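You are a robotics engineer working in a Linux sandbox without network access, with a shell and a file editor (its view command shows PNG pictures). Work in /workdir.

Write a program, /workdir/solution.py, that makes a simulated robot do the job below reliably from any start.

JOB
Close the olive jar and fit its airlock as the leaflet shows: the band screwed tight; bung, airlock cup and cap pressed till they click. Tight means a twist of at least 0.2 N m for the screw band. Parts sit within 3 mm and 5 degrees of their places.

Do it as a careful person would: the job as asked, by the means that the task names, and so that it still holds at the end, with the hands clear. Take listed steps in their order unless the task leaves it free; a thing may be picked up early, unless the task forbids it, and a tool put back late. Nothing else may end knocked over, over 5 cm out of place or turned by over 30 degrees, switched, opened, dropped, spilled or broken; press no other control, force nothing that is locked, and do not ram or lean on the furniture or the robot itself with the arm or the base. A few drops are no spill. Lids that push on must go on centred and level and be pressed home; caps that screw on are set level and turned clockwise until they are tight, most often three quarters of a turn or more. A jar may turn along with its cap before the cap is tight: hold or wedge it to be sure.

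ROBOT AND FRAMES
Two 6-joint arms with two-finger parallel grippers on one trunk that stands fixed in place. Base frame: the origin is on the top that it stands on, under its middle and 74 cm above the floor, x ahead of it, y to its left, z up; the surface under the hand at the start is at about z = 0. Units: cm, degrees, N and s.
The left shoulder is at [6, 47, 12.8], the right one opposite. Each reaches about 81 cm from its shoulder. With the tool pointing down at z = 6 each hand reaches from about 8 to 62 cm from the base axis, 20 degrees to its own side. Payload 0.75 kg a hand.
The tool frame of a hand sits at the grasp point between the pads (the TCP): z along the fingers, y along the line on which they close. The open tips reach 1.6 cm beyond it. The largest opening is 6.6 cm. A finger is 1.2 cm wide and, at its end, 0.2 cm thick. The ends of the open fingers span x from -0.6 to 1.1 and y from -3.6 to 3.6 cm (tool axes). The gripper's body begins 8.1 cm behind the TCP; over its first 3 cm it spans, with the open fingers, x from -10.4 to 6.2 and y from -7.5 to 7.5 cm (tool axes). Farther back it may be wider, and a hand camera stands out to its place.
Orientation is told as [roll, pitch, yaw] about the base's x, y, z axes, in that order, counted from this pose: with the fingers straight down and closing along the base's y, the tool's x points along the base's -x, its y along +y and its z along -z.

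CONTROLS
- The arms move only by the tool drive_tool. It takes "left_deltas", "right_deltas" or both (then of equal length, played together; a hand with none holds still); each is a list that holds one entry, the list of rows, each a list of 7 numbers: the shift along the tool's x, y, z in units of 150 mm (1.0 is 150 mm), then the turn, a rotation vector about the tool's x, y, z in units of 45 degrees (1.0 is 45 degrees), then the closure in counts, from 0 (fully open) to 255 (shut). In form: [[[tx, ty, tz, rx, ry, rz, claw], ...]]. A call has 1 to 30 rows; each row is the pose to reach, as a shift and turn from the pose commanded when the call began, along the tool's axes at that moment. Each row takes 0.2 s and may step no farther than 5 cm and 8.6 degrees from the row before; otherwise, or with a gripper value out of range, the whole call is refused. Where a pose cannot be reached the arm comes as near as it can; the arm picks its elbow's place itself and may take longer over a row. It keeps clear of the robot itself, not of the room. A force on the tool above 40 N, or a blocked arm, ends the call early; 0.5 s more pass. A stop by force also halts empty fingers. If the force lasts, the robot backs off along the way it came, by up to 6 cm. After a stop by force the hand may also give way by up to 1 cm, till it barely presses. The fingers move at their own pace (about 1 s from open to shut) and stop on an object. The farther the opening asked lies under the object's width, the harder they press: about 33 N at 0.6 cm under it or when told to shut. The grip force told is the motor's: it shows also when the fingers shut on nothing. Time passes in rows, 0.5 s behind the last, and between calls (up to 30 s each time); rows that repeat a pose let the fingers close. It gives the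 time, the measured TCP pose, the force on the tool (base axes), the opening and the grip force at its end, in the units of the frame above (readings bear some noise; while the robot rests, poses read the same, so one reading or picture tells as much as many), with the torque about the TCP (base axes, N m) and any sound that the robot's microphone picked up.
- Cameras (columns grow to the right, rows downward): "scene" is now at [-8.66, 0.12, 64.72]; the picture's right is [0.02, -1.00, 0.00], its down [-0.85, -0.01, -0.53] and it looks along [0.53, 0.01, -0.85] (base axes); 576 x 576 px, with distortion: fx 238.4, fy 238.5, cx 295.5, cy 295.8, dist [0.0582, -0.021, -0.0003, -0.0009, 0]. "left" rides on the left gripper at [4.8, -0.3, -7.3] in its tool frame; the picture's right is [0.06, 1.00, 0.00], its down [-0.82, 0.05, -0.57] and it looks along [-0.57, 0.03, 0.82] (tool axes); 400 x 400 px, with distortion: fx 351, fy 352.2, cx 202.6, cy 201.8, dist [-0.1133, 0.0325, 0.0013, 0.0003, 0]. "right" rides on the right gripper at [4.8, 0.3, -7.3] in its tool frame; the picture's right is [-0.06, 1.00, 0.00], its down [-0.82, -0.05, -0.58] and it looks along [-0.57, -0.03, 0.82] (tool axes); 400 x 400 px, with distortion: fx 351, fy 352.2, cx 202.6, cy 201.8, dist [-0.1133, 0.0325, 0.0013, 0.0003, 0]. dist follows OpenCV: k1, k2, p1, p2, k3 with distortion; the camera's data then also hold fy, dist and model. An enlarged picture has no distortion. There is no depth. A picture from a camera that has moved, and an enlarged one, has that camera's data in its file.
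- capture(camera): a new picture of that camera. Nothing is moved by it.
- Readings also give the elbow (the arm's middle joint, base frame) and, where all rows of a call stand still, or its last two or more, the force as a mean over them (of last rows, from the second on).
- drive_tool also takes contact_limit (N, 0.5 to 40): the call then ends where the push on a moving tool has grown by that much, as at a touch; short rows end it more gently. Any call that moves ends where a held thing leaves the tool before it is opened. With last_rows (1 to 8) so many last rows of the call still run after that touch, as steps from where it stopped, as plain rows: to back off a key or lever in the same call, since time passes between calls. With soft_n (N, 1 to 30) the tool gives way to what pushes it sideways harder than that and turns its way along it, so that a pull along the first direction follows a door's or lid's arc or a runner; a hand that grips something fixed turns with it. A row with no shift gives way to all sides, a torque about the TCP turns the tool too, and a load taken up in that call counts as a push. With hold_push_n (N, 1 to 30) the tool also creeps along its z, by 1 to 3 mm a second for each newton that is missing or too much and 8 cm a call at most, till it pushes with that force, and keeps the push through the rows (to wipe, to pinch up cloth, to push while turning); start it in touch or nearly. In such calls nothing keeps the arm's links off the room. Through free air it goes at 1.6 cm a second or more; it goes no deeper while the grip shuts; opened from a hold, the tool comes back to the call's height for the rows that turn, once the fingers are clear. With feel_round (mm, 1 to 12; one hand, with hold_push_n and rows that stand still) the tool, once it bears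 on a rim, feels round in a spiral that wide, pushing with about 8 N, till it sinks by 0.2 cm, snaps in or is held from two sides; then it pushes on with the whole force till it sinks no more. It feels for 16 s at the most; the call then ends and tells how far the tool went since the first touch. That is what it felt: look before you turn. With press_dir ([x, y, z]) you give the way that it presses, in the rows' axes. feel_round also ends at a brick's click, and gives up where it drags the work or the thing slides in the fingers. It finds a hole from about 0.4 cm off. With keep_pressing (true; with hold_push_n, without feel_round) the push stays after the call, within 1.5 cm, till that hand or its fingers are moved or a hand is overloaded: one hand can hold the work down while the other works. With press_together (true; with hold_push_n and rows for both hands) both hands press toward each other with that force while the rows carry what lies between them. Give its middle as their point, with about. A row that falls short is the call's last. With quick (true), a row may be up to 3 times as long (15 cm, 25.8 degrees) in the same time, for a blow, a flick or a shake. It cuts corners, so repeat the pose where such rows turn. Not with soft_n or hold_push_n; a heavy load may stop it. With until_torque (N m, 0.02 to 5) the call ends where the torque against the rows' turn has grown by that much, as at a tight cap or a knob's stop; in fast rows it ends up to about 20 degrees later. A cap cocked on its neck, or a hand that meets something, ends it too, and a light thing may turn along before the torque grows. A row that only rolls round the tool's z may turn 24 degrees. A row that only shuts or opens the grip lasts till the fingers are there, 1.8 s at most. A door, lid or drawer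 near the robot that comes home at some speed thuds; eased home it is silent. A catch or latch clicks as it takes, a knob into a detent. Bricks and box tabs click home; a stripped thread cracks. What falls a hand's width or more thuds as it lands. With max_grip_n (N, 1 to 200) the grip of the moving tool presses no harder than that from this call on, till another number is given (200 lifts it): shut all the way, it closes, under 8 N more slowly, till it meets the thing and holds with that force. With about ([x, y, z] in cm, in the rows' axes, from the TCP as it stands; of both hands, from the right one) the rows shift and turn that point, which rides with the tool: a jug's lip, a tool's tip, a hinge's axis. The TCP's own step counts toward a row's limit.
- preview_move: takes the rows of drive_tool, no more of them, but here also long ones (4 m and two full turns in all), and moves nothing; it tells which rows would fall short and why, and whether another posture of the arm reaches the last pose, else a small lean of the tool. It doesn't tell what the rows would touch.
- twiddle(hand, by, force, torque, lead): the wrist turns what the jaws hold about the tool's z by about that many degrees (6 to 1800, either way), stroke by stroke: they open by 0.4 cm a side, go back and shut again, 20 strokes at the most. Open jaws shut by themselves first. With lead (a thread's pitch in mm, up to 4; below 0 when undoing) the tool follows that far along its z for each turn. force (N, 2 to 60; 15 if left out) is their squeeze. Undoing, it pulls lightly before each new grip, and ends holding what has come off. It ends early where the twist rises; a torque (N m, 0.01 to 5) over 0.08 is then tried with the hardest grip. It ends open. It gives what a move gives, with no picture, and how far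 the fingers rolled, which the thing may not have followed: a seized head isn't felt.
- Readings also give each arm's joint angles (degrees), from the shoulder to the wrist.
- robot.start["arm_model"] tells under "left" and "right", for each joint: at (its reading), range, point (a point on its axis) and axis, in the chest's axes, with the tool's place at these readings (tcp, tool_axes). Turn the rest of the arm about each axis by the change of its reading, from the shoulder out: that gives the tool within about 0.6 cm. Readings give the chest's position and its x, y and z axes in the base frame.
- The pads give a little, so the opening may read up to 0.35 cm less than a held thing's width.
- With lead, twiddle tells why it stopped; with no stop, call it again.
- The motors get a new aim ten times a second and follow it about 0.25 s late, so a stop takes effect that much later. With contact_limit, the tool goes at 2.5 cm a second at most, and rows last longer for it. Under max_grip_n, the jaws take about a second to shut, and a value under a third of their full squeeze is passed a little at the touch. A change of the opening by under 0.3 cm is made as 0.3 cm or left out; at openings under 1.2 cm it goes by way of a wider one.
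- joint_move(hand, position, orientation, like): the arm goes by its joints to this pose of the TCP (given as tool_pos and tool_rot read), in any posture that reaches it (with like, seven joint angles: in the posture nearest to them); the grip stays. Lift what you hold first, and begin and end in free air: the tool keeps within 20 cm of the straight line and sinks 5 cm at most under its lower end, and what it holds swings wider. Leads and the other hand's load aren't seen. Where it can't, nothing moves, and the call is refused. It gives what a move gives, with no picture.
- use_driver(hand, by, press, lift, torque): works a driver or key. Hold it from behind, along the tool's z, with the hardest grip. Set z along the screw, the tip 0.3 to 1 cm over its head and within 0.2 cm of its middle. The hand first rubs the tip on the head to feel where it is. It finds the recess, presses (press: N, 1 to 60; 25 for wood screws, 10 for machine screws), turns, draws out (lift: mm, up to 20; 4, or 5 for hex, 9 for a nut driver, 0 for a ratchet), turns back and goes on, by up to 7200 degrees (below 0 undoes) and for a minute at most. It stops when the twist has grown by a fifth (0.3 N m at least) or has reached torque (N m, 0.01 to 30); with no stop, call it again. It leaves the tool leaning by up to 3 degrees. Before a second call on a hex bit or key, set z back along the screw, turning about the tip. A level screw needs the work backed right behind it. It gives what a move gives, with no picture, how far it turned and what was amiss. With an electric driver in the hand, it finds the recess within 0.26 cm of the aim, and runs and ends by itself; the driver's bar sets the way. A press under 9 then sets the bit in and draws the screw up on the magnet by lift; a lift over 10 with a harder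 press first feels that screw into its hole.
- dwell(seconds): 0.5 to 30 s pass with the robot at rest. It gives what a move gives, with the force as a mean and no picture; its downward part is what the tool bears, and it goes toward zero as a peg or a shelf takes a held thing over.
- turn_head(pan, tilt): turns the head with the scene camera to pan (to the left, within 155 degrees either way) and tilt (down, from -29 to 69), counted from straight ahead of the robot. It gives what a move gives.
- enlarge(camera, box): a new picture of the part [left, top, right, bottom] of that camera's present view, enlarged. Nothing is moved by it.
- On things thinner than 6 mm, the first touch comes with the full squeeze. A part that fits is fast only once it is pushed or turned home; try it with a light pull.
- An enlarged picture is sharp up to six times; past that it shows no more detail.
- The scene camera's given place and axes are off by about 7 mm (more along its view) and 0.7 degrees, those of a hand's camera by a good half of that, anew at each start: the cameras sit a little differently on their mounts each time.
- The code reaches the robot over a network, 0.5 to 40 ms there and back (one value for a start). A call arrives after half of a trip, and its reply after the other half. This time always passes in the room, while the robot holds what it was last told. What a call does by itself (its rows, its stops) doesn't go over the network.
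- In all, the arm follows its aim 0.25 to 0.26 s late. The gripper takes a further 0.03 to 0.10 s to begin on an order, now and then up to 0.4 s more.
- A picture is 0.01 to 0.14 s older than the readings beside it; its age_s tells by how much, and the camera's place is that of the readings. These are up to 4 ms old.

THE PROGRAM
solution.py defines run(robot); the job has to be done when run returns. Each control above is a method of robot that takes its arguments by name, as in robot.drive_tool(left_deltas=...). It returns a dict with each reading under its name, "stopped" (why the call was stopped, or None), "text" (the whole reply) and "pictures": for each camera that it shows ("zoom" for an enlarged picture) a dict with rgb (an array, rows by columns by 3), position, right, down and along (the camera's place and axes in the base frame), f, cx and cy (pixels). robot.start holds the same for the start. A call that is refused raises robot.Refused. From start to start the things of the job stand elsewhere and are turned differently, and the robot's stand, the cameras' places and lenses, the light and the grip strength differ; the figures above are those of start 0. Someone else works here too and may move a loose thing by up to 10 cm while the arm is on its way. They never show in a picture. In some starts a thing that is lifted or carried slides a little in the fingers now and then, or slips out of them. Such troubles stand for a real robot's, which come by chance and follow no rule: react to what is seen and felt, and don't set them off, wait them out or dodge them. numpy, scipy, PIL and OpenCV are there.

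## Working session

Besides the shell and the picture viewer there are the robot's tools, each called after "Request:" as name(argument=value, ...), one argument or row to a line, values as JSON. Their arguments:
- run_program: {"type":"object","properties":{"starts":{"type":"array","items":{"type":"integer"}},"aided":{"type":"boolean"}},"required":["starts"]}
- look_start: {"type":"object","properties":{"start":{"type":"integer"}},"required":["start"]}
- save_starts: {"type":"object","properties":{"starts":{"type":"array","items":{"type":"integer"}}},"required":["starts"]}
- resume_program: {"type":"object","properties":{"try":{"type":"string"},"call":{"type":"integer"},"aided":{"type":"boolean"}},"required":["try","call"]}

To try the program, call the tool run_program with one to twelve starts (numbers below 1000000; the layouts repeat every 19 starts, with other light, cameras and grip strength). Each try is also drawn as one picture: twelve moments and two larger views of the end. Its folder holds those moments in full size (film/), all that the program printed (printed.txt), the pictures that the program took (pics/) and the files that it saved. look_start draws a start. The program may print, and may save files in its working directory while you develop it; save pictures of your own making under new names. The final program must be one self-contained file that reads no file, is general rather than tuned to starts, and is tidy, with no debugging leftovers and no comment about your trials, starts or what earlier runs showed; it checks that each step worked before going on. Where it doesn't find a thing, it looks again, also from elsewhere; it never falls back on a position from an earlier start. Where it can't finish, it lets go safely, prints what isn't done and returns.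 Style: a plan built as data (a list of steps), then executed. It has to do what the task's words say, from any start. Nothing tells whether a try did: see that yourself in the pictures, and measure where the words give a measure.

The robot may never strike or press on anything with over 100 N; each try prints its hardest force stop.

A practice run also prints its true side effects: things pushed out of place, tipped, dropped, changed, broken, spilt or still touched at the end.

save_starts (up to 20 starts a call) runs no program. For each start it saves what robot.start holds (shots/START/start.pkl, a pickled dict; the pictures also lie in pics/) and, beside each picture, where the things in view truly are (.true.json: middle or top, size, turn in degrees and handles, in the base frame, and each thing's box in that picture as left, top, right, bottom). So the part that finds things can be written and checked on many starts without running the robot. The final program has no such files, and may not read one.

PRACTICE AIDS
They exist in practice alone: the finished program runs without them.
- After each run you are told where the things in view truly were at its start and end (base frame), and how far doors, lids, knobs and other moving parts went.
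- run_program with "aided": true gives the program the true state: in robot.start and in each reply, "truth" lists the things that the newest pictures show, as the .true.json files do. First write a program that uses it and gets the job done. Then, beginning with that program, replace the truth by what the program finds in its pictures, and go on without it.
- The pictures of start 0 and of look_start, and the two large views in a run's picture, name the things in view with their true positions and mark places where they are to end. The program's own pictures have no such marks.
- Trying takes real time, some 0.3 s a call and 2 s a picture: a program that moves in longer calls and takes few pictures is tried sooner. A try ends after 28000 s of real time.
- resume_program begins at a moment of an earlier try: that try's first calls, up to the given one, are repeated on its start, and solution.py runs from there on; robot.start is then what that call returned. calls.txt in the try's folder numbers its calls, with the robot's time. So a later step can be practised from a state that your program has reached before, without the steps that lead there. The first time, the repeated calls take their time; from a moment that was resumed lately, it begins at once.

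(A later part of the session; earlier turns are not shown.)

```bash
cd /workdir; sed -n 1,345p src/h_job.py
```

```text
# ---------------------------------------------------------------- the job

IN_VIEW = np.array([-1.0, 0.0, 7.5])    # where in the tool's frame an empty hand has what it looks at
TILTS = range(-40, 51, 5)               # how far the tool can lean just above the table
PLACE_LIMIT = 0.27                      # how far from its place a part may end
STROKE, SCREW_PUSH, SCREW_TORQUE, THREAD = 100.0, 10.0, 0.28, 450.0
JAR_RANGE = 53.5                        # how far from a shoulder the jar may stand for a hand to work upright on it
TROUBLES = 24


def backed(pose, distance):
    """The pose drawn back along the line of sight of the hand's camera."""
    return pose[0] - distance * pose[1] @ (-0.57, 0.0, 0.82), pose[1]


def stack_height(names):
    """How high the jar stands with those parts on it."""
    return max([SHAPES["jar"].height] + [PARTS[name].top for name in names])


def resting(body, slant):
    """The body set on the table at a slant, under where it is."""
    laid = Body(body.parts, SHAPES[body.name].foot_height(slant) * UP, slanted(slant, bearing(body.axis)))
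    return laid.moved(flat(body.middle - laid.middle))


class Job:
    def __init__(self, robot):
        self.link = Link(robot)
        self.hands = self.link.hands
        self.room = Room(self.hands)
        self.hold = None                # how the part in hand is held
        self.clicks = {}                # for each part brought to the jar: the clicks that had been heard till then
        self.descents, self.searches = 0, 0     # counted so that no two go the same way
        self.pushed = False             # whether the jar has been slid nearer; then a cm more is allowed it
        self.turned = 0.0               # how far the band has been turned
        self.sightings = {}             # where each hand last saw the jar, for their readings differ
        self.offsets = {}               # how far each seated part is off the axis of what it sits on

    @property
    def jar(self):
        return self.room.things["jar"]

    def seat(self, part):
        return Body(((part.name, 0.0),), self.jar.at(part.seat))

    def stack(self, *names, proud=0.0):
        """The named things as they stand on the jar, the last of them so much above its seat."""
        feet = [(PARTS[name].seat if name in PARTS else 0.0) + proud * (name == names[-1]) for name in names]
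        return Body(tuple(zip(names, feet)), self.jar.pos)

    def nearest(self, point):
        return sorted(self.hands, key=lambda hand: np.linalg.norm(hand.shoulder - point))

    def remoteness(self, point):
        return min(sideways(hand.shoulder - point) for hand in self.hands)

    # -- choosing hands and grasps

    def grasp(self, hand, part, body, pitch, rise=5.0, spare=3.0, margin=0.0, suit=lambda axes: True):
        """The best tool axes that suit for holding the part at a pitch where the body is, or None."""
        best, most = None, -np.inf
        first = bearing(body.axis if sideways(body.axis) > 0.02 else body.pos - hand.shoulder)
        for azimuth in first + np.arange(0, 360, 180 if sideways(body.axis) > 0.4 else 15):
            axes = body.frame() @ tool_axes(azimuth, pitch)
            poses = [part.pose(body, axes, clear) for clear in (0.0, rise / 2, rise)]
            if any(hand.inverse(*pose, spare + hand.caution) is None for pose in poses[::-2]):
                continue
            joints = hand.inverse(*poses[0])
            touched = (part.name, None if body.loose else "jar")
            free = min(self.room.clearance(hand, pose, part.gape(body), touched, margin=margin) for pose in poses)
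            merit = min(free, 4.0) - 0.005 * abs(joints[5]) - 0.02 * abs(joints[3])
            if free > SAFE and merit > most and suit(axes):
                best, most = axes, merit
        return best

    def lookouts(self, hand, part, axes, margin=0.0):
        """Free poses near the jar from which the camera sees the jar's top past the held part."""
        x, y, z = part.past
        for at in ((x, y, z), (x, -y, z + 1.0), (x + 1.0, y / 2 + 2.0, z - 2.0), (x + 1.0, -y / 2 - 2.0, z - 2.0)):
            pose = hand.reaching(self.jar.at(self.room.stack_top), axes, at)
            if self.room.clearance(hand, pose, part.width, load=hand.load, margin=margin) > SAFE:
                yield pose

    def ways_to_seat(self, part):
        """Hands, pitches and tool axes with which the part can be set in its place, the best first.

        Ways that stretch an arm count only where there are no others."""
        def way(hand, pitch, spare):
            return hand, pitch, self.grasp(hand, part, self.seat(part), pitch, part.entry - part.seat + 2.0, spare,
                                           suit=lambda axes: any(self.lookouts(hand, part, axes, 0.5)))

        for spare in (4.0, 3.0, 2.0, 1.0, 0.0):
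            ways = [way(hand, pitch, spare) for pitch in part.pitches for hand in self.nearest(self.jar.pos)]
            if ways := [found for found in ways if found[2] is not None]:
                return ways
        raise Trouble(f"no hand can reach the place of the {part.name}")

    def free_spots(self, body, slant):
        """Ways to set the body on the table at a slant, clear of everything, the roomiest first."""
        grid = np.array([(x, y, 0.0) for x in range(10, 47, 5) for y in range(-35, 36, 5)])
        gaps = self.room.gaps(grid, [body.name])
        merit = np.minimum(gaps, 13.0) - 0.04 * np.linalg.norm(grid - body.middle, axis=1)
        for spot in grid[[i for i in np.argsort(-merit) if gaps[i] > 7.0]]:
            for azimuth in range(0, 360, 30 if slant else 360):
                yield resting(replace(body, axis=slanted(90.0, azimuth)), slant).moved_to(spot)

    def way_down(self, part, body, holders, takers=()):
        """How one of the holders, as (hand, pitch), can set the body down: as nearly as usual as may be, and where
        one of the takers can grasp it."""
        usual = SHAPES[part.name].rests[0]
        for slant in sorted(range(0, 181, 5), key=lambda degrees: abs(degrees - usual - 1)):
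            able = [(hand, pitch) for hand, pitch in holders
                    if any(TILTS[0] <= (pitch + side * slant + 180) % 360 - 180 <= TILTS[-1] for side in (1, -1))]
            for spot in self.free_spots(body, slant) if able else ():
                grasps = (self.grasp(hand, part, spot, pitch, spare=4.5, margin=1.0) for hand, pitch in takers)
                if not takers or any(axes is not None for axes in grasps):
                    for hand, pitch in able[:8]:
                        axes = self.grasp(hand, part, spot, pitch)
                        if axes is not None:
                            return hand, pitch, spot, axes
            if able and takers:
                break
        raise Trouble(f"no hand can bring the {part.name} to a better place")

    def ways_to_lift(self, body, margin):
        """For each hand and pitch with which the body can be taken as it lies: the tool axes."""
        hold = PARTS[body.name].suiting(body)
        pitches = dict.fromkeys((tilt + side * round(body.slant) + 180) % 360 - 180
                                for tilt in sorted(TILTS, key=abs) for side in (1, -1))
        grasps = {(hand, pitch): self.grasp(hand, hold, body, pitch, margin=margin)
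                  for pitch in pitches for hand in self.hands}
        return {holder: axes for holder, axes in grasps.items() if axes is not None}

    def way_to_screw(self, part):
        """The hand and the tool axes at the start of a stroke, tilted and turned aside as little as may be."""
        seat = self.seat(part).moved(part.short * UP)
        for tilt, aside in sorted(product(range(0, 45, 2), range(-90, 91, 30)), key=lambda w: w[0] + 0.1 * abs(w[1])):
            for hand in self.nearest(seat.pos):
                middle = bearing(seat.pos - hand.shoulder) + aside
                stroke = [tool_axes(middle + share * STROKE, tilt) for share in (0.5, 0.0, -0.5)]
                poses = [part.pose(seat, axes, clear) for axes in stroke for clear in (0.0, 3.0)]
                if all(hand.inverse(*pose, 2.3 + hand.caution / 2) is not None
                       and self.room.clearance(hand, pose, touched=["jar"]) > SAFE for pose in poses):
                    return hand, stroke[0]
        raise Trouble(f"no hand can turn the {part.name}")

    def way_to_push(self, margin):
        """A hand, its poses and the goal for a push low on the glass that brings the jar nearer, or None.

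        The outer face of an open finger pushes; it looks a little forward, for the finger is a wedge."""
        def cost(way):
            crowding = max(radius + 4.5 - rest.gaps(here + way[None])[0], 0.0)
            length = max(0.1 * sideways(way), 0.6 * sideways(way) - 2.0)
            return max(self.remoteness(here + way), JAR_RANGE - 2.2) + length + 0.4 * crowding

        here, radius, rest = flat(self.jar.pos), SHAPES["glass"].radius, copy(self.room)
        rest.things = {name: body for name, body in self.room.things.items() if name != "jar"}
        least = min(radius + 1.0, rest.gaps(here[None])[0] - 0.3)
        ways = [far * heading(azimuth) for far in range(3, 14) for azimuth in range(0, 360, 10)]
        ways = [way for way in ways if self.remoteness(here + way) < self.remoteness(here) - 1.0
                and rest.gaps(np.linspace(here, here + way, 8)).min() > least]
        for way, hand, side, tilt in product(sorted(ways, key=cost), self.hands, (1, -1), (60, 70)):
            axes = tool_axes(bearing(way) - 72.0 * side, tilt)
            touch = here - radius * unit(way) + 6.0 * UP - axes @ (0.0, 4.2 * side, -0.9)
            poses = [(touch + far * unit(way), axes) for far in np.linspace(-3.0, sideways(way) + 0.3, 4)]
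            if all(hand.inverse(*pose, 2.5) is not None and rest.clearance(hand, pose, margin=margin) > SAFE
                   for pose in poses):
                return hand, poses, here + way
        return None

    # -- getting about

    def travel(self, hand, goal):
        for other in self.hands:
            if other is not hand:
                self.park(other)
        high = hand.reaching(goal[0] + 2.0 * UP, goal[1])
        hand.play(self.room.route(hand, high) + line(high, (goal[0], high[1]), 0.8))

    def park(self, hand):
        if not hand.parked:
            hand.play(self.room.route(hand, hand.home))

    # -- looking

    def head_charts(self, places):
        """Charts of the whole table and of the parts of it round the places."""
        whole = View(self.link.picture("scene"))
        whole.white = table_white(whole)
        boxes = [frame_round(whole.project([(x, y, 0.0)]), whole.size, 200) for x, y in places]
        return [Chart(whole)] + [Chart(View(self.link.picture("scene", box), whole.white)) for box in boxes]

    def hand_charts(self, places):
        """Charts of the table round the places, one after the other, as a hand sees it from high above."""
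        for place in (np.array([x, y, 0.0]) for x, y in places):
            hand = self.nearest(place)[0]
            way, poses = flat(place - hand.shoulder), []
            for out in np.clip(sideways(way) - np.array([2.0, 9.0, 16.0]), 22.0, 42.0):
                tilt = np.degrees(np.arctan2(sideways(way) - out + 5.0, 35.0)) - 17.0
                poses.append((flat(hand.shoulder) + out * unit(way) + 30.0 * UP, tool_axes(bearing(way), tilt)))
            hand.claw = 0.0
            self.travel(hand, max(poses, key=lambda pose: min(self.room.clearance(hand, pose), 2 * SAFE)))
            yield Chart(hand.view())

    def survey(self):
        """Chart the table from the head: the jar, the things in the way and the parts that lie loose."""
        for hand in self.hands:
            self.park(hand)
        whole, *near = self.head_charts([(24.0, y) for y in (0.0, 28.0, -28.0)])
        known = [flat(self.jar.pos)] if self.room.things else []
        nearby = [place + far * heading(a) for place in known for far in (4.5, 9.0) for a in range(0, 360, 40)]
        from_above = (([chart], known) for chart in self.hand_charts([(25, 0), (40, 10), (40, -10)]))
        for charts, places in chain([([whole, *near], known), ([whole], nearby)], from_above):
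            jars = [jar for chart in charts for jar in chart.jars(places) if self.room.on_table(jar.pos, 6.0)]
            if jars:
                break
        else:
            raise Trouble("the jar is not to be seen")
        jar = max(jars, key=lambda body: body.support)
        self.sightings = {hand: pos for hand, pos in self.sightings.items() if sideways(pos - jar.pos) < 2.5}
        holders = [column for chart in near for column in chart.holder() if self.room.on_table(column, 2.0)]
        self.room.fixtures = np.reshape(whole.leaflet() + holders, (-1, 4))
        self.room.things = {"jar": jar}
        self.room.things.update(sorted_out([body for chart in near for body in chart.parts(PARTS, self.room)]))

    def find(self, name):
        """Where the part lies; if that is not known, the head looks to the table's ends and the hands all over it.

        What turns up in such a search is charted once more from above."""
        def charts():
            yield from self.head_charts([(x, y) for x in (6.0, 48.0) for y in (30.0, -30.0)])[1:]
            self.searches += 1
            places = np.array([1.4 * self.jar.pos[:2], *product((14, 42), (12, -12, 30, -30))])
            yield from self.hand_charts(places + 3.0 * heading(137.5 * self.searches)[:2])

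        for chart in charts() if name not in self.room.things else ():
            seen = chart.parts(ORDER[ORDER.index(name):], self.room)
            self.room.things = {**sorted_out(seen), **self.room.things}
            if name in self.room.things:
                above = next(self.hand_charts([self.room.things[name].middle[:2]]))
                self.room.things.update(sorted_out(above.parts([name], self.room)))
                break
        if name not in self.room.things:
            self.room.in_vain.clear()
            raise Trouble(f"the {name} is nowhere to be seen")
        return self.room.things[name]

    @staticmethod
    def sight(hand, body, reach, lean):
        """Measure a body near where it is expected, and what the hand holds, in one picture; gives body and view."""
        points = [spread(body.hull(), 0.8 * reach + 0.2)] + ([spread(hand.held.hull(), 0.5)] if hand.load else [])
        view = hand.view(np.vstack(points))
        held = [hand.refit_load(view)] if hand.load else []
        seen = fit(view, body, reach, min(0.6 * reach, 1.0), lean, held)
        if body.name == "jar" and reach >= 1.0:
            seen = off_thread(view, seen, lean, held)
        elif len(body.parts) > 1 and lean > 1.0 and seen.support < 0.7:
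            guesses = [body.moved(0.0, turn(4.0 * heading(a)), body.at(body.span[1])) for a in range(0, 360, 90)]
            other = max((fit(view, guess, reach, 0.6, lean, held) for guess in guesses), key=lambda found: found.credit)
            seen = other if other.credit > seen.credit + 0.15 else seen
        return seen, view

    def note_jar(self, hand, stack):
        """Take the jar's place from a sighting of what is stacked on it, and the tool's lean from its axis."""
        self.jar.pos = self.sightings[hand] = hand.level(stack).pos
        return replace(stack, pos=self.jar.pos, axis=UP)

    def recognise(self, hand, body):
        """A part as a first close look shows it, which may be elsewhere or the other way round than was thought."""
        seen, view = self.sight(hand, body, 3.0, 4.0 if body.loose and not body.upset else 5.0)
        if sideways(seen.axis) > 0.5:
            hinge = unit(np.cross(UP, seen.axis))
            guesses = [seen.moved(0.0, turn(end * UP) @ turn(dip * hinge)) for end in (0, 180) for dip in (0, 7, -7)]
            seen = max((fit(view, guess, 2.5, 0.7, 4.0) for guess in guesses),
                       key=lambda found: found.credit + 3.0 * fill(view, found) + 0.09 * found.axis @ seen.axis)
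        elif body.loose and seen.detail < 0.5:
            flipped = fit(view, seen.moved(0.0, turn((180.0, 0.0, 0.0))), 1.5, 1.0, 4.0)
            seen = flipped if flipped.credit > seen.credit + 0.1 else seen
        if not body.loose and seen.support < 0.75:
            guesses = [seen.moved(step) for step in spread(np.zeros(3), 0.8)]
            seen = max([seen] + [fit(view, guess, 1.5, 1.0, 5.0) for guess in guesses], key=lambda found: found.credit)
        if body.loose and (seen.support < 0.75 or seen.detail < 0.5):
            charted = Chart(hand.view()).parts([body.name], self.room)
            sightings = [(seen, view)] + [self.sight(hand, other, 1.5, 4.0) for other in charted]
            seen = max(sightings, key=lambda s: s[0].credit + fill(s[1], s[0]) + 0.1 * (s[0] is seen))[0]
        return confirmed(seen, 0.55)

    def hover(self, hand, body, pose_over, within):
        """Look and move until the hand waits at its pose over the body; gives the body as last seen."""
        for reach in (1.2, 0.6, 0.6, 0.6):
            hand.settle(*pose_over(body), within / 2)
            body = confirmed(self.sight(hand, body, reach, 1.0)[0])
            if sideways(pose_over(body)[0] - hand.pos) < within:
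                break
        return body

    def gauge(self, hand, part):
        """The part as it is on the jar, how far that is from its seat and how far from upright.

        What it sits on is measured in the same picture, if that shows well; a part that then seems to be
        under its seat is nearer to the camera than it seems."""
        body, stack = hand.held or self.seat(part), self.stack(*part.sits_on)
        view = hand.view(np.vstack([spread(body.hull(), 0.8 if hand.load else 1.5), spread(stack.hull(), 0.5)]))
        if hand.load:
            body = hand.refit_load(view, [stack])
        else:
            raised = body.moved((part.entry - part.seat) * UP)
            guesses = [body, raised] + [raised.moved(0.0, turn(20.0 * heading(a))) for a in range(0, 360, 90)]
            body = best_fit(view, guesses, 0.8, 12.0, [stack])
            body.support *= fill(view, body, [stack]) > 0.4
        seen = fit(view, stack, 0.5, 0.3, 0.5, [body])
        if seen.support > 0.7 and fill(view, seen, [body]) > 0.7:
            stack, ray = seen, body.middle - view.eye
            body = body.moved(ray * max(stack.at(part.seat)[2] - body.pos[2], 0.0) / min(ray[2], -1.0))
        return body, body.pos - stack.at(part.seat), angle(body.axis, stack.axis)

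    def come_over(self, part):
        """Have an empty hand look down on a part's place on the jar from close by."""
        hand = min(self.hands, key=lambda near: np.linalg.norm(near.pos - self.jar.at(part.top)))
        if hand.axes[2, 2] < -0.8 and np.linalg.norm(hand.pos - self.jar.at(part.top)) < 10.0:
            hand.stroke(*hand.pose)
            return hand
        hand = self.nearest(self.jar.pos)[0]
        self.jar.pos, height = self.sightings.get(hand, self.jar.pos), max(part.top, self.room.stack_top)
        axes = hand.reaching(self.jar.at(height + 8.0), tool_axes(bearing(self.jar.pos - hand.shoulder), 15.0))[1]
        self.travel(hand, hand.reaching(self.jar.at(height), axes, IN_VIEW))
        for reach in (2.5, 0.8):
            seen, view = self.sight(hand, self.stack(*part.sits_on, part.name), reach, 0.05)
            if seen.support < 0.6:
                stacks = (self.stack(*part.sits_on, part.name, proud=0.9), self.stack(*part.sits_on))
                raised, bare = (fit(view, stack, reach, 1.0, 0.05) for stack in stacks)
                seen = max(seen, raised, bare, key=lambda stack: stack.support - 0.15 * (stack is bare))
            self.note_jar(hand, confirmed(seen, 0.25))
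            if reach > 1.0:
                hand.settle(self.jar.at(height + 4.0), axes, 0.3)
        return hand

    def in_place(self, part):
        """Whether the part is where it belongs; if it lies askew on the jar, the room is told so."""
        body, miss, slant = self.gauge(self.come_over(part), part)
        if body.support > 0.5:
            if miss[2] < part.proud and sideways(miss) < part.astray and slant < part.askew:
```

```bash
cd /workdir; sed -n 346,670p src/h_job.py
```

```text
                self.offsets[part.name] = flat(miss)
                return True
            self.room.things.setdefault(part.name, body)
        return False

    # -- handling a part

    def take(self, hand, part, axes):
        """Pick the part up and give it as it lay; gives None if it lies otherwise than was thought."""
        body = self.room.things[part.name]
        rise = body.hull()[:, 2].max() - body.at(part.pinch)[2] + part.bite + 0.7
        hand.claw = 255.0 * (1 - part.gape(body) / FULL_OPENING)
        looks = [hand.reaching(body.at(part.pinch), axes, far * IN_VIEW + (rise - 1.5) * UP) for far in (1, 0.7, 0.4)]
        self.travel(hand, max(looks, key=lambda pose: min(self.room.clearance(hand, pose), SAFE)))
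        usual = body.loose and not body.upset
        for reach in (None, 1.0, 0.6, 0.6, 0.6):
            before = body
            body = self.sight(hand, body, reach, reach if usual else 5.0)[0] if reach else self.recognise(hand, body)
            if angle(body.axis, before.axis) > 25.0 or sideways(body.middle - before.middle) > 3.0:
                rest = min(SHAPES[part.name].rests, key=lambda slant: abs(slant - body.slant))
                self.room.things[part.name] = resting(body, rest) if body.loose else body
                return None
            self.room.things[part.name] = body = hand.level(confirmed(body)) if usual else confirmed(body)
            if sideways(body.axis) > 0.5:
                axes = turn((bearing(body.axis) - bearing(before.axis)) * UP) @ axes
            goal = part.pose(body, axes)[0]
            if reach and sideways(goal - hand.pos) < 0.13 and np.linalg.norm(turn_vector(axes @ hand.axes.T)) < 2.0:
                break
            hand.stroke(*part.pose(body, axes, rise))
        hand.shift(goal + 0.15 * UP - hand.pos, 0.6)
        hand.grip(0.0, part.force)
        if hand.opening < 0.5 * part.width - 0.2:
            raise Trouble(f"the fingers have missed the {part.name}")
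        hand.held, self.hold = body, part
        del self.room.things[part.name]
        self.room.in_vain.clear()
        hand.shift(5.0 * UP)
        hand.refit_load(hand.view(spread(hand.held.hull(), 0.9)))
        return body

    @staticmethod
    def carrying(hand, body, axes, clear=0.0):
        """The pose near the given axes that brings the held part to where the body is, raised by clear."""
        axes = turn(swing(axes @ hand.load.axis, body.axis)) @ axes
        return body.pos - axes @ hand.load.pos + clear * UP, axes

    def set_down(self, hand, part, spot, axes):
        """Put the held part on the table; a flat one that comes down on its edge is drawn along until it lies."""
        pos, axes = self.carrying(hand, spot, axes)
        self.travel(hand, (pos + 4.0 * UP, axes))
        hand.settle(pos + 1.5 * UP, axes, 0.5)
        shape, way = SHAPES[part.name], [(pos - 0.8 * UP, axes)]
        if shape.radius > 0.75 * shape.height and 20.0 < spot.slant < 115.0:
            back = -heading(bearing(spot.axis))
            sink = shape.foot_height(spot.slant) + part.pinch * (spot.axis[2] - 1.0) - 0.3
            way = [(pos + 0.7 * UP, axes), (pos + 2.5 * back - 0.7 * UP, axes),
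                   (pos + 4.0 * back - sink * UP, turn(swing(axes[:, 2], -UP) / 2) @ axes)]
        for pose in way:
            for _ in range(2):
                stopped = hand.play(line(hand.pose, pose, 0.3), contact_limit=8.0)["stopped"]
                if not stopped or hand.pos[2] < pos[2] + 0.7:
                    break
        self.room.things[part.name] = resting(hand.held, spot.slant)
        hand.let_go(2.2)
        hand.shift(6.0 * UP)

    def relay(self, wanted):
        """Bring a part nearer to being seated: right way up, or within reach of a hand that can seat it.

        If no hand can get at it, a part that lies in the way is moved, or else the fingers go in very close."""
        neighbours = [(other, 0.0) for name, other in self.room.things.items() if name in PARTS and other.loose
                      and 0.0 < sideways(other.middle - wanted.middle) < 8.0]
        for body, margin in [(wanted, 0.0), *neighbours, (wanted, -0.6), (wanted, -1.3)]:
            if grasps := self.ways_to_lift(body, margin):
                break
        else:
            raise Trouble(f"no hand can get at the {wanted.name}")
        hold = PARTS[body.name].suiting(body)
        takers = [] if body.upset else [way[:2] for way in self.ways_to_seat(hold)[:6]]
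        hand, pitch, spot, axes = self.way_down(hold, body, grasps, takers)
        if lay := self.take(hand, hold, grasps[hand, pitch]):
            table = lay.loose * (lay.pos[2] - resting(lay, lay.slant).pos[2])
            self.set_down(hand, hold, spot.moved(table * UP), axes)
            if body.upset:
                self.survey()

    def fetch(self, part):
        """Take the part with a grasp that can seat it, by way of other places if need be; gives hand and axes."""
        for _ in range(7):
            body = self.find(part.name)
            self.room.in_vain.append(body.middle)
            ways = [] if body.upset else self.ways_to_seat(part)
            ways = ((hand, self.grasp(hand, part, body, pitch), axes) for hand, pitch, axes in ways)
            hand, axes, seat_axes = next((way for way in ways if way[1] is not None), (None, None, None))
            if not hand:
                self.relay(body)
            elif self.take(hand, part, axes):
                return hand, seat_axes
        raise Trouble(f"no grasp can seat the {part.name}")

    def approach(self, hand, part, axes):
        """Bring the held part near the jar and find the jar's top; a doubtful sighting calls for another."""
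        self.jar.pos = self.sightings.get(hand, self.jar.pos)
        for pose in self.lookouts(hand, part, axes):
            self.travel(hand, pose)
            seen = self.sight(hand, self.stack(*part.sits_on), 3.0, 1.5)[0]
            if seen.support > 0.55:
                expected, self.jar.pos = self.jar.pos, hand.level(seen).pos
                if seen.support > 0.75 or np.linalg.norm(self.jar.pos - expected) < 2.0:
                    return
        raise Trouble(f"the place of the {part.name} is not to be seen")

    def align(self, hand, part, axes, bias):
        """Bring the held part into line just above its entry, less a bias; gives how far it is above its seat."""
        stack = self.stack(*part.sits_on)
        hand.settle(*backed(self.carrying(hand, stack, axes, part.entry + part.look[0]), part.look[1]), 0.2)
        stack, view = self.sight(hand, stack, 1.0, 1.5)
        mate = refine(view, replace(confirmed(stack), parts=stack.parts[-1:]), 0.05,
                      [hand.held, replace(stack, parts=stack.parts[:-1])][:len(stack.parts)], (0.3, 0.3, 0.01))
        offset = np.clip(flat(mate.pos - stack.pos), -0.15, 0.15) - bias
        stack = hand.level(stack)
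        for within in np.linspace(0.07, 0.16, 7):
            hand.settle(*self.carrying(hand, stack.moved(offset), axes, part.entry + part.hover), 0.05)
            stack = self.note_jar(hand, confirmed(self.sight(hand, stack, 0.4, 0.1)[0], 0.4))
            miss = hand.held.pos - stack.at(part.seat) - offset
            if sideways(miss) < within:
                break
        if sideways(miss) > 0.5:
            raise Trouble(f"the {part.name} does not come into line with its place")
        return miss[2]

    def insert(self, part):
        """Fetch a part, lower it into its place and let go of it.

        If it ends off the axis, the next aim allows for that; if it catches on a rim, the next aim is a new one."""
        hand, axes = self.fetch(part)
        self.clicks[part.name] = self.link.clicks
        self.room.stack_top = stack_height(ORDER[:ORDER.index(part.name)])
        self.approach(hand, part, axes)
        grasp, bias = hand.load, np.zeros(3)
        for _ in range(6):
            self.descents += 1
            hand.bear_down(self.align(hand, part, axes, bias) - part.short, part.push)
            _, miss, slant = self.gauge(hand, part)
            hand.ease()
            if miss[2] > part.proud and part.feel:
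                hand.feel(part.feel)
                _, miss, slant = self.gauge(hand, part)
            if miss[2] < part.proud and sideways(miss) < part.play and slant < part.askew + 5.0:
                hand.let_go(part.release)
                self.room.stack_top = max(self.room.stack_top, part.top)
                hand.shift((self.jar.at(self.room.stack_top)[2] + 1.5 - hand.fingers().middle[2]) * UP, 0.8)
                return
            bias = bias + 0.7 * flat(miss) if miss[2] < part.proud else 0.09 * heading(137.5 * self.descents)
            hand.shift((part.entry + 1.5 - part.seat - miss[2]) * UP, 0.8)
            if angle(grasp.axis, hand.load.axis) > 20.0 or (hand.load.pos - grasp.pos) @ grasp.axis > 0.7:
                break
        raise Trouble(f"the {part.name} does not go into its place")

    def press(self, hand, body, spot, opening, force, drag=None):
        """Press with the finger tips on a spot, told in the body's frame, and drag it if told how.

        Gives whether the tips stayed on the spot."""
        axes = hand.axes

        def pose_over(target, clear=1.5):
            return target.pos + target.frame() @ spot + clear * UP - FINGER_TIP * axes[:, 2], axes

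        hand.grip(opening)
        body = self.hover(hand, body, pose_over, 0.12)
        hand.bear_down(hand.pos[2] - pose_over(body, -0.2)[0][2], force)
        stayed = hand.pos[2] > pose_over(body, -0.6)[0][2]
        if drag:
            drag()
        hand.ease()
        hand.shift(2.0 * UP, 0.8)
        hand.stroke(*pose_over(body, 2.5))
        return stayed

    def bring_near(self):
        """If the jar stands too far out, slide it nearer, for it is too heavy to lift."""
        for _ in range(4):
            if self.remoteness(self.jar.pos) < JAR_RANGE + self.pushed:
                return
            way = self.way_to_push(2.0) or self.way_to_push(0.0)
            if not way:
                return
            hand, poses, goal = way
            hand.claw = 0.0
            self.travel(hand, poses[0])
            hand.play(line(poses[0], poses[-1], 0.5))
            hand.play(line(hand.pose, poses[0], 1.0))
            self.jar.pos, self.sightings, self.pushed = goal, {}, True
            self.survey()

    # -- the steps of the plan

    def put(self, part):
        """Set a part in its place, unless it is there."""
        if part.name not in self.clicks or part.name in self.room.things or not self.in_place(part):
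            self.turned = 0.0
            self.insert(part)
            if not self.in_place(part):
                raise Trouble(f"the {part.name} does not lie in its place")

    def flatten(self, part):
        """Press a part down, then again where it stands high; where it rides on the rim it is dragged off it."""
        hand, top = self.come_over(part), SHAPES[part.name].height * UP
        self.press(hand, self.seat(part), top, part.tips, 12.0)
        for force in (8.0, 10.0, 12.0, 14.0, None):
            body, _, slant = self.gauge(hand, part)
            if confirmed(body) and slant < (1.5 if force else 3.0):
                return
            if force:
                low = unit(flat(body.axis))
                drag = partial(hand.shift, 0.05 * force * low, 0.1) if slant > 4.5 else None
                self.press(hand, body, top - part.aside * low, 0.0, force, drag)
                hand.grip(part.tips)
        self.room.things[part.name] = body
        self.insert(part)
        raise Trouble(f"the {part.name} had to be set in anew")

    def centre(self, part):
        """Drag a part until it hangs near the jar's axis and near that of the stack, which is a little off it.

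        Little of the part shows, so the hand aims by the stack."""
        hand, stack = self.come_over(part), self.stack(*part.sits_on)
        offset = self.offsets[part.sits_on[0]]
        offset = unit(offset) * min(sideways(offset), 0.15)
        for limit in np.linspace(0.7 * PLACE_LIMIT, PLACE_LIMIT, 8):
            stack, view = self.sight(hand, stack, 0.6, 1.5)
            seat = Body(((part.name, 0.0),), confirmed(stack).at(part.seat), stack.axis)
            miss = flat(confirmed(fit(view, seat, 0.6, 0.05, 0.05, [stack])).pos - seat.pos)
            if max(sideways(miss), sideways(miss + offset)) < limit:
                return
            stack, way = self.note_jar(hand, stack), -miss - offset / 2
            low_corner = 0.5 * np.tanh(-20.0 * hand.axes[2, 0]) * hand.axes[:, 0]
            self.press(hand, stack, part.top * UP + miss + way / 2 - low_corner, 0.0, 1.0, partial(hand.nudge, way))
        raise Trouble(f"the {part.name} hangs off the axis")

    def click(self, part):
        """Press a part until its click is heard, harder after each press that did not slide off."""
        force, top = 8.0, SHAPES[part.name].height * UP
        while self.link.clicks == self.clicks[part.name]:
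            if force > 26.0:
                raise Trouble(f"the {part.name} does not click")
            force += 3.5 if self.press(self.come_over(part), self.seat(part), top, part.tips, force) else 1.0

    def screw(self, part):
        """Turn the band clockwise, stroke by stroke, pressing the jar on the table so that it stays put.

        It is tight when it has gone down its thread and a fresh stroke meets the torque at once."""
        hand, axes = self.way_to_screw(part)
        self.jar.pos = self.sightings.get(hand, self.jar.pos)
        body = self.seat(part).moved(part.short * UP)
        hand.claw = 0.0
        self.travel(hand, hand.reaching(body.middle, axes, IN_VIEW))
        body = hand.level(confirmed(self.sight(hand, body, 2.5, 3.0)[0]))
        for _ in range(15):
            hand.play(line(hand.pose, part.pose(body, axes, 3.0), 3.0))
            body = self.hover(hand, body, lambda band: part.pose(band, axes, 2.2), 0.15)
            hand.bear_down(hand.pos[2] - part.pose(body, axes)[0][2])
            hand.grip(0.0)
            hand.bear_down(0.0, SCREW_PUSH)
            went, resisted = hand.twist(body.at(part.pinch), STROKE, SCREW_TORQUE)
            self.turned += went
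            hand.ease()
            hand.grip(FULL_OPENING)
            hand.shift(3.0 * UP, 0.8)
            if resisted and went < 20.0 and self.turned > THREAD:
                return
        raise Trouble(f"the {part.name} does not get tight")

    # -- running the plan

    def withdraw(self):
        """Get the hands clear and empty."""
        for hand in self.hands:
            if not hand.parked and self.room.things:
                hand.retreat()
            if hand.load:
                with suppress(Trouble):
                    hand.refit_load(hand.view(spread(hand.held.hull(), 2.0)))
                pitch = round(np.degrees(np.arctan2(-hand.load.axis[0], -hand.load.axis[2])))
                self.set_down(hand, self.hold, *self.way_down(self.hold, hand.held, [(hand, pitch)])[2:])

    def start_afresh(self, plan, step):
        """Chart the table anew; gives the step that puts the part now due, or an earlier one that has come off."""
        self.withdraw()
        self.survey()
        for hand in self.hands:
            if not hand.calibrated:
                hand.calibrate()
        self.bring_near()
        due = ORDER.index(plan[step][1])
        while due and ORDER[due - 1] in self.room.things and not self.in_place(PARTS[ORDER[due - 1]]):
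            due -= 1
        return plan.index(("put", ORDER[due]))

    def execute(self, plan):
        """Work through the steps, starting afresh after each trouble; gives those that are not done."""
        step = 0
        for _ in range(TROUBLES):
            try:
                step = self.start_afresh(plan, step)
                for action, name in plan[step:]:
                    getattr(self, action)(PARTS[name])
                    step += 1
                break
            except Trouble as trouble:
                print(f"{' '.join(plan[step])}: {trouble}")
        for _ in range(4):
            try:
                self.withdraw()
                for hand in self.hands:
                    self.park(hand)
                break
            except Trouble as trouble:
                print(f"withdrawing: {trouble}")
        return plan[step:]


def run(robot):
    left = Job(robot).execute(PLAN)
    print("not done: " + ", ".join(" ".join(step) for step in left) if left else "done")
```

```bash
cd /workdir; ls; ls -d */072* 072* 2>/dev/null; cat dev/fin.sh; cat dev/dbg.py | head -120
```

```text
__pycache__
dev
m1.png
m2.png
pics
runs
shots
solution.py
src
src_023
start0
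runs/072_start102
runs/072_start108
runs/072_start114
runs/072_start121
runs/072_start127
runs/072_start133
runs/072_start93
runs/072_start94
runs/072_start96
runs/072_start97
runs/072_start98
runs/072_start99
#!/bin/bash
# last true state of each part, clicks and screw strokes
for d in /workdir/runs/$1_*; do echo "== $(basename $d) snaps $(grep -c 'snap' $d/log.txt) strokes $(grep -c STROKE $d/log.txt) thuds $(grep -c thud $d/log.txt) crack $(grep -c crack $d/log.txt)"
grep TRUE $d/log.txt | sed 's/.*TRUE //' | tr ';' '\n' | sed 's/^ *//' | awk '{l[$1]=$0} END{for(k in l) if(k!="JAR") printf "%s | ", l[k]; print ""}' | tr -s ' '; done

import pickle, sys, time, traceback
np.set_printoptions(precision=2, suppress=True, linewidth=160)
LOG=open('log.txt','w'); SAVED=[]; CTX={'tag':'','link':None,'n':0}
def pr(*a): print(f"[{CTX['n']} {CTX['link'].state['t'] if CTX['link'] else 0:.0f}]",*a,file=LOG,flush=True)
KEY={'olive jar':'jar','stoneware weight':'weight','rubber seal':'seal','lid with a hole':'lid','airlock float':'float','screw band':'band','rubber bung':'bung','airlock cup':'cup','airlock cap':'cap','airlock holder':'holder','leaflet':'leaflet'}
def plain(v): return dict(vars(v)) if hasattr(v,'pos') else [plain(x) for x in v] if isinstance(v,(list,tuple)) and v and hasattr(v[0],'pos') else v
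def keep(tag,view,**kw): SAVED.append(dict(tag=tag,n=CTX['n'],view=dict(vars(view)),**{k:plain(v) for k,v in kw.items()}))
def dump(): pickle.dump(SAVED,open('saved.pkl','wb'))
def show(h,tag=''):
    s=h.link.state
    pr(tag,'p',h.pos,'F',h.reading('contact_force'),s.get(h.side+'_mean force'),'M',h.reading('moment'),'w',h.opening,h.reading('grasp_force'))
_fit=fit
def fit(view,model,reach,depth,lean,others=()):
    out=_fit(view,model,reach,depth,lean,others); name='+'.join(n for n,_ in model.parts) if hasattr(model,'parts') else 'fingers'
    keep(name,view,guess=model,body=out,others=list(others),args=(reach,depth,lean))
    pr(f'  fit#{len(SAVED)-1}',name,'moved',out.middle-model.middle,'turn',swing(model.axis,out.axis) if hasattr(model,'parts') else '','at',out.pos,f'sup {out.support:.2f}', f'fill {fill(view,out,others):.2f}' if hasattr(model,'parts') else '', f'rel {others[0].pos-out.at(others[0].pos[2]-out.pos[2])}' if others else '')
    return out
_call=Link.call
def call(self,name,**a):
    CTX['link']=self; CTX['n']+=1
    r=_call(self,name,**a)
    if r.get('stopped'): pr('STOP',r['stopped'])
    if name not in('capture','enlarge'):
        lines=[l for l in r['text'].split('\n') if not l.startswith(('left_','right_','t:','chest','head','stopped in')) and l.strip() and 'joints allow' not in l]
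        if lines: pr('TEXT',' | '.join(lines)[:400])
    if 'truth' in r and name in('capture','enlarge'):
        T={KEY[t['name']]:t for t in r['truth']}; CTX.setdefault('T',{}).update(T); J=CTX['T'].get('jar')
        if J:
            near=[f"{k} {np.array(t['centre'])-flat(J['centre'])} tilt {t['tilt']}"+(f" yaw {t['yaw']}" if k=='band' else '') for k,t in T.items() if t['centre'][2]>10 and k!='leaflet']
            if 'jar' in T and T['jar']['centre']+[T['jar']['yaw'],T['jar']['tilt']]!=CTX.get('J'): CTX['J']=T['jar']['centre']+[T['jar']['yaw'],T['jar']['tilt']]; near.append(f"JAR {CTX['J']}")
            near=[x for x in near if x not in CTX.get('near',[])]; CTX['near']=CTX.get('near',[])[-12:]+near
            if near: pr('   TRUE','; '.join(near))
    return r
Link.call=call
def traced(cls,*names):
    for n in names:
        def wrap_(f,n=n):
            def g(self,*a,**k):
                pr(n,*[x.side if isinstance(x,Hand) else x.name if isinstance(x,Part) else x for x in a if isinstance(x,(str,int,float,Hand,Part))])
                return f(self,*a,**k)
            return g
        if hasattr(cls,n): setattr(cls,n,wrap_(getattr(cls,n)))
traced(Job,'take','align','relay','put','screw','press','in_place','start_afresh','centre','flatten','click','set_down','approach','come_over')
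_gauge=Job.gauge
def gauge(self,h,n):
    x,m,b=_gauge(self,h,n); pr('GAUGE',n.name,'held' if h.load else 'free',m,f'slant {b:.1f} sup {x.support:.2f} w {h.opening}'); return x,m,b
Job.gauge=gauge
_bear=Hand.bear_down
def bear(self,depth,force=0.0):
    p=self.pos; r=_bear(self,depth,force); pr(f'bear {depth:.2f} {force} went',self.pos-p,'F',self.reading('contact_force')); return r
Hand.bear_down=bear
_feel=Hand.feel
def feel(self,w):
    p=self.pos; _feel(self,w); pr(f'FEEL {w} went',self.pos-p)
Hand.feel=feel
_play=Hand.play
def play(self,poses,**o):
    r=_play(self,poses,**o)
    if 'until_torque' in o: show(self,f'STROKE q6 {self.joints[5]}')
    return r
Hand.play=play
_survey=Job.survey
def survey(self):
    _survey(self); pr('SURVEY',' '.join(f"{n}{b.middle[:2]}s{b.slant:.0f}:{b.support:.2f}" for n,b in self.room.things.items()),'fix',len(self.room.fixtures))
Job.survey=survey
_init=Trouble.__init__
def tinit(self,*a): Exception.__init__(self,*a); pr('TROUBLE',*a)
Trouble.__init__=tinit
_parts=Chart.parts; _jars=Chart.jars
def quiet(f):
    def g(self,*a):
        global fit
        loud=fit; fit=_fit
        if f is _parts: keep('chart',self.view)
        try: return f(self,*a)
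        finally: fit=loud
    return g
Chart.parts=quiet(_parts); Chart.jars=quiet(_jars)

def from_truth(job,things):
    T={KEY[t['name']]:t for t in things}; cols=[]
    for n,t in T.items():
        c=np.array(t['centre'],float)
        if n=='leaflet':
            for a in np.arange(-21,21.1,3):
                for b in np.arange(-9,9.1,3): cols.append((*(c+a*heading(t['yaw'])+b*heading(t['yaw']+90))[:2],2,26.5*(1-abs(b)/9.65)))
        elif n=='holder': cols+=[(c[0],c[1]+d,3.4,2.2) for d in(-1.5,1.5)]
        elif n=='cup' and t['tilt']>45: ax=heading(t['yaw']+CUPSIGN); job.room.things[n]=Body(((n,0.),),c-3.5*ax,ax)
        else: job.room.things[n]=Body(((n,0.),),flat(c))
    job.room.fixtures=np.array(cols)
CUPSIGN=-90
def resumed(robot):
    if 'arm_model' not in robot.start:
        robot.start['arm_model']={'left':{'point':[0,[6,47,0]]},'right':{'point':[0,[6,-47,0]]}}
    if len(robot.start.get('pictures',()))<3:
        robot.start['pictures']={s:robot.capture(camera=s)['pictures'][s] for s in('left','right','scene')}
    return robot
def midjob(robot,upto):
    job=Job(robot); names=list(PARTS); job.placed=names[:names.index(upto)]; job.clicks={n:-1 for n in job.placed}
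    job.room.stack_top=max([16.5]+[PARTS[n].seat+SHAPES[n].height for n in job.placed])
    T={KEY[t['name']]:t for t in robot.capture(camera='scene')['truth']}
    for h in job.hands:
        if not h.parked: h.grip(6.6); h.shift(4*UP)
    job.room.things={'jar':Body((('jar',0.),),flat(T['jar']['centre']))}
    job.survey()
    for h in job.hands: h.grip(6.6); h.calibrate()
    return job
def experiment(f):
    def run(robot):
        try: f(resumed(robot))
        except Exception: pr(traceback.format_exc()); print(traceback.format_exc()[-400:])
        finally: dump()
    return run
_nudge=Hand.nudge
def nudge(self,s):
    p=self.pos; n=CTX['n']; _nudge(self,s); pr('NUDGE',s,'went',self.pos-p,'calls',CTX['n']-n)
Hand.nudge=nudge
```

```bash
cd /workdir; grep -n "^\[2[3-9][0-9] " runs/072_start127/log.txt | cut -c1-220 | sed -n 1,140p
```

```text
180:[232 451] put bung
181:[232 451] relay
182:[232 451] take right bung
183:[235 464]    TRUE seal [ 0.  -0.1 16.3] tilt 0; lid [ 0.  -0.1 17.2] tilt 0
184:[235 464]   fit#83 bung moved [-0.53 -1.45  0.03] turn [-3.03  0.17  0.  ] at [ 53.77 -20.98   0.03] sup 0.99 fill 0.85 
185:[237 466]   fit#84 bung moved [-0.   -0.03  0.04] turn [-0.05 -0.1  -0.  ] at [ 53.8  -20.5    0.01] sup 0.94 fill 0.84 
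186:[239 469]   fit#85 bung moved [-0.03  0.03 -0.04] turn [-0.04 -0.   -0.  ] at [ 53.76 -20.47  -0.04] sup 0.94 fill 0.84 
187:[243 473]   fit#86 bung moved [-0.24  0.03 -0.7 ] turn [-0.72  2.21 -0.03] at [ 53.04 -20.78   1.68] sup 0.46 fill 0.75 
188:[243 473]   fit#87 bung moved [-0.18  0.05 -0.72] turn [-0.26  1.47 -0.03] at [ 53.13 -20.74   1.66] sup 0.41 fill 0.77 
189:[243 473]   fit#88 bung moved [-0.06 -0.01 -0.63] turn [-1.46  0.9   0.03] at [ 53.26 -20.83   1.75] sup 0.63 fill 0.79 
190:[243 473]   fit#89 bung moved [-0.03  0.03 -0.69] turn [-1.25 -0.43  0.06] at [ 53.31 -20.79   1.68] sup 0.87 fill 0.81 
191:[243 473]   fit#90 bung moved [ 0.07 -0.11 -0.35] turn [-2.23  0.7   0.06] at [ 53.39 -20.95   2.03] sup 0.54 fill 0.77 
192:[243 473]   fit#91 bung moved [ 0.2  -0.27  0.  ] turn [-4.27  0.48  0.14] at [ 53.52 -21.15   2.38] sup 0.41 fill 0.73 
193:[243 473]   fit#92 bung moved [-0.03  0.03 -0.69] turn [-1.25 -0.43  0.06] at [ 53.31 -20.79   1.68] sup 0.87 fill 0.81 
194:[243 473] set_down right bung
195:[246 484] STOP stopped in row 9 (right hand): the force on the tool changed by as much as was asked; the commanded pose now lies on the row's line, as far along as the tool got
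196:[248 487] take left bung
197:[251 497]   fit#93 bung moved [-1.06 -1.37  0.5 ] turn [-0.23 -0.36  0.  ] at [18.95 -1.38  0.5 ] sup 0.96 fill 0.95 
198:[253 500]   fit#94 bung moved [0.06 0.   0.02] turn [ 0.02  0.03 -0.  ] at [18.95 -1.34  0.5 ] sup 0.95 fill 0.95 
199:[255 503] STOP stopped in row 1 (left hand): the force on the tool passed its limit at 40 N (the readings are from after the stop); the commanded pose is now the measured one
200:[255 503] TEXT stops so far: 1, the hardest at 40 N
201:[255 503] TROUBLE the left arm stopped in row 1 (left hand): the force on the tool passed its limit at 40 N (the readings are from after the stop); the commanded pose is now the measured one
202:[255 503] start_afresh 6
203:[256 504] TEXT stops so far: 1, the hardest at 40 N
204:[257 505] TEXT stops so far: 1, the hardest at 40 N
205:[258 506] TEXT stops so far: 1, the hardest at 40 N
206:[259 511] TEXT stops so far: 1, the hardest at 40 N
207:[260 511]    TRUE bung [-14.2  38.5  30.4] tilt 19
208:[263 511] SURVEY jar[42.78  6.41]s0:0.70 float[ 36.38 -20.82]s0:0.97 cap[ 16.89 -22.06]s0:0.95 cup[27.56 16.65]s90:0.91 fix 156
209:[264 526] TEXT stops so far: 1, the hardest at 40 N
210:[265 530] TEXT stops so far: 1, the hardest at 40 N
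211:[266 532] TEXT stops so far: 1, the hardest at 40 N
212:[267 536] TEXT stops so far: 1, the hardest at 40 N
213:[268 536]    TRUE lid [ 0.1 -0.1 17.2] tilt 0; band [ 0.   0.  16.2] tilt 0 yaw -90.0; bung [-13.2  37.9  30.5] tilt 20; JAR [40.1, 5.8, 8.3, 13.0, 0]
214:[270 536]    TRUE weight [ 0.1 -0.2 14.4] tilt 0
215:[271 536] SURVEY jar[40.96  6.3 ]s0:0.72 float[ 36.38 -20.82]s0:0.97 cap[ 16.89 -22.06]s0:0.95 cup[27.56 16.65]s90:0.91 fix 156
216:[271 536] put bung
217:[272 536]    TRUE bung [-13.2  37.9  30.5] tilt 19
218:[277 551] TEXT heard: thud, thud | stops so far: 1, the hardest at 40 N
219:[279 555] TEXT stops so far: 1, the hardest at 40 N
220:[281 561] TEXT stops so far: 1, the hardest at 40 N
221:[282 565] TEXT stops so far: 1, the hardest at 40 N
222:[284 569] TEXT stops so far: 1, the hardest at 40 N
223:[285 573] TEXT stops so far: 1, the hardest at 40 N
224:[287 578] TEXT stops so far: 1, the hardest at 40 N
225:[288 582] TEXT stops so far: 1, the hardest at 40 N
226:[290 586] TEXT stops so far: 1, the hardest at 40 N
227:[291 590] TEXT stops so far: 1, the hardest at 40 N
228:[293 593] TEXT stops so far: 1, the hardest at 40 N
229:[294 597] TEXT stops so far: 1, the hardest at 40 N
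230:[296 600] TEXT stops so far: 1, the hardest at 40 N
231:[297 603] TEXT stops so far: 1, the hardest at 40 N
232:[299 605] TEXT stops so far: 1, the hardest at 40 N
```

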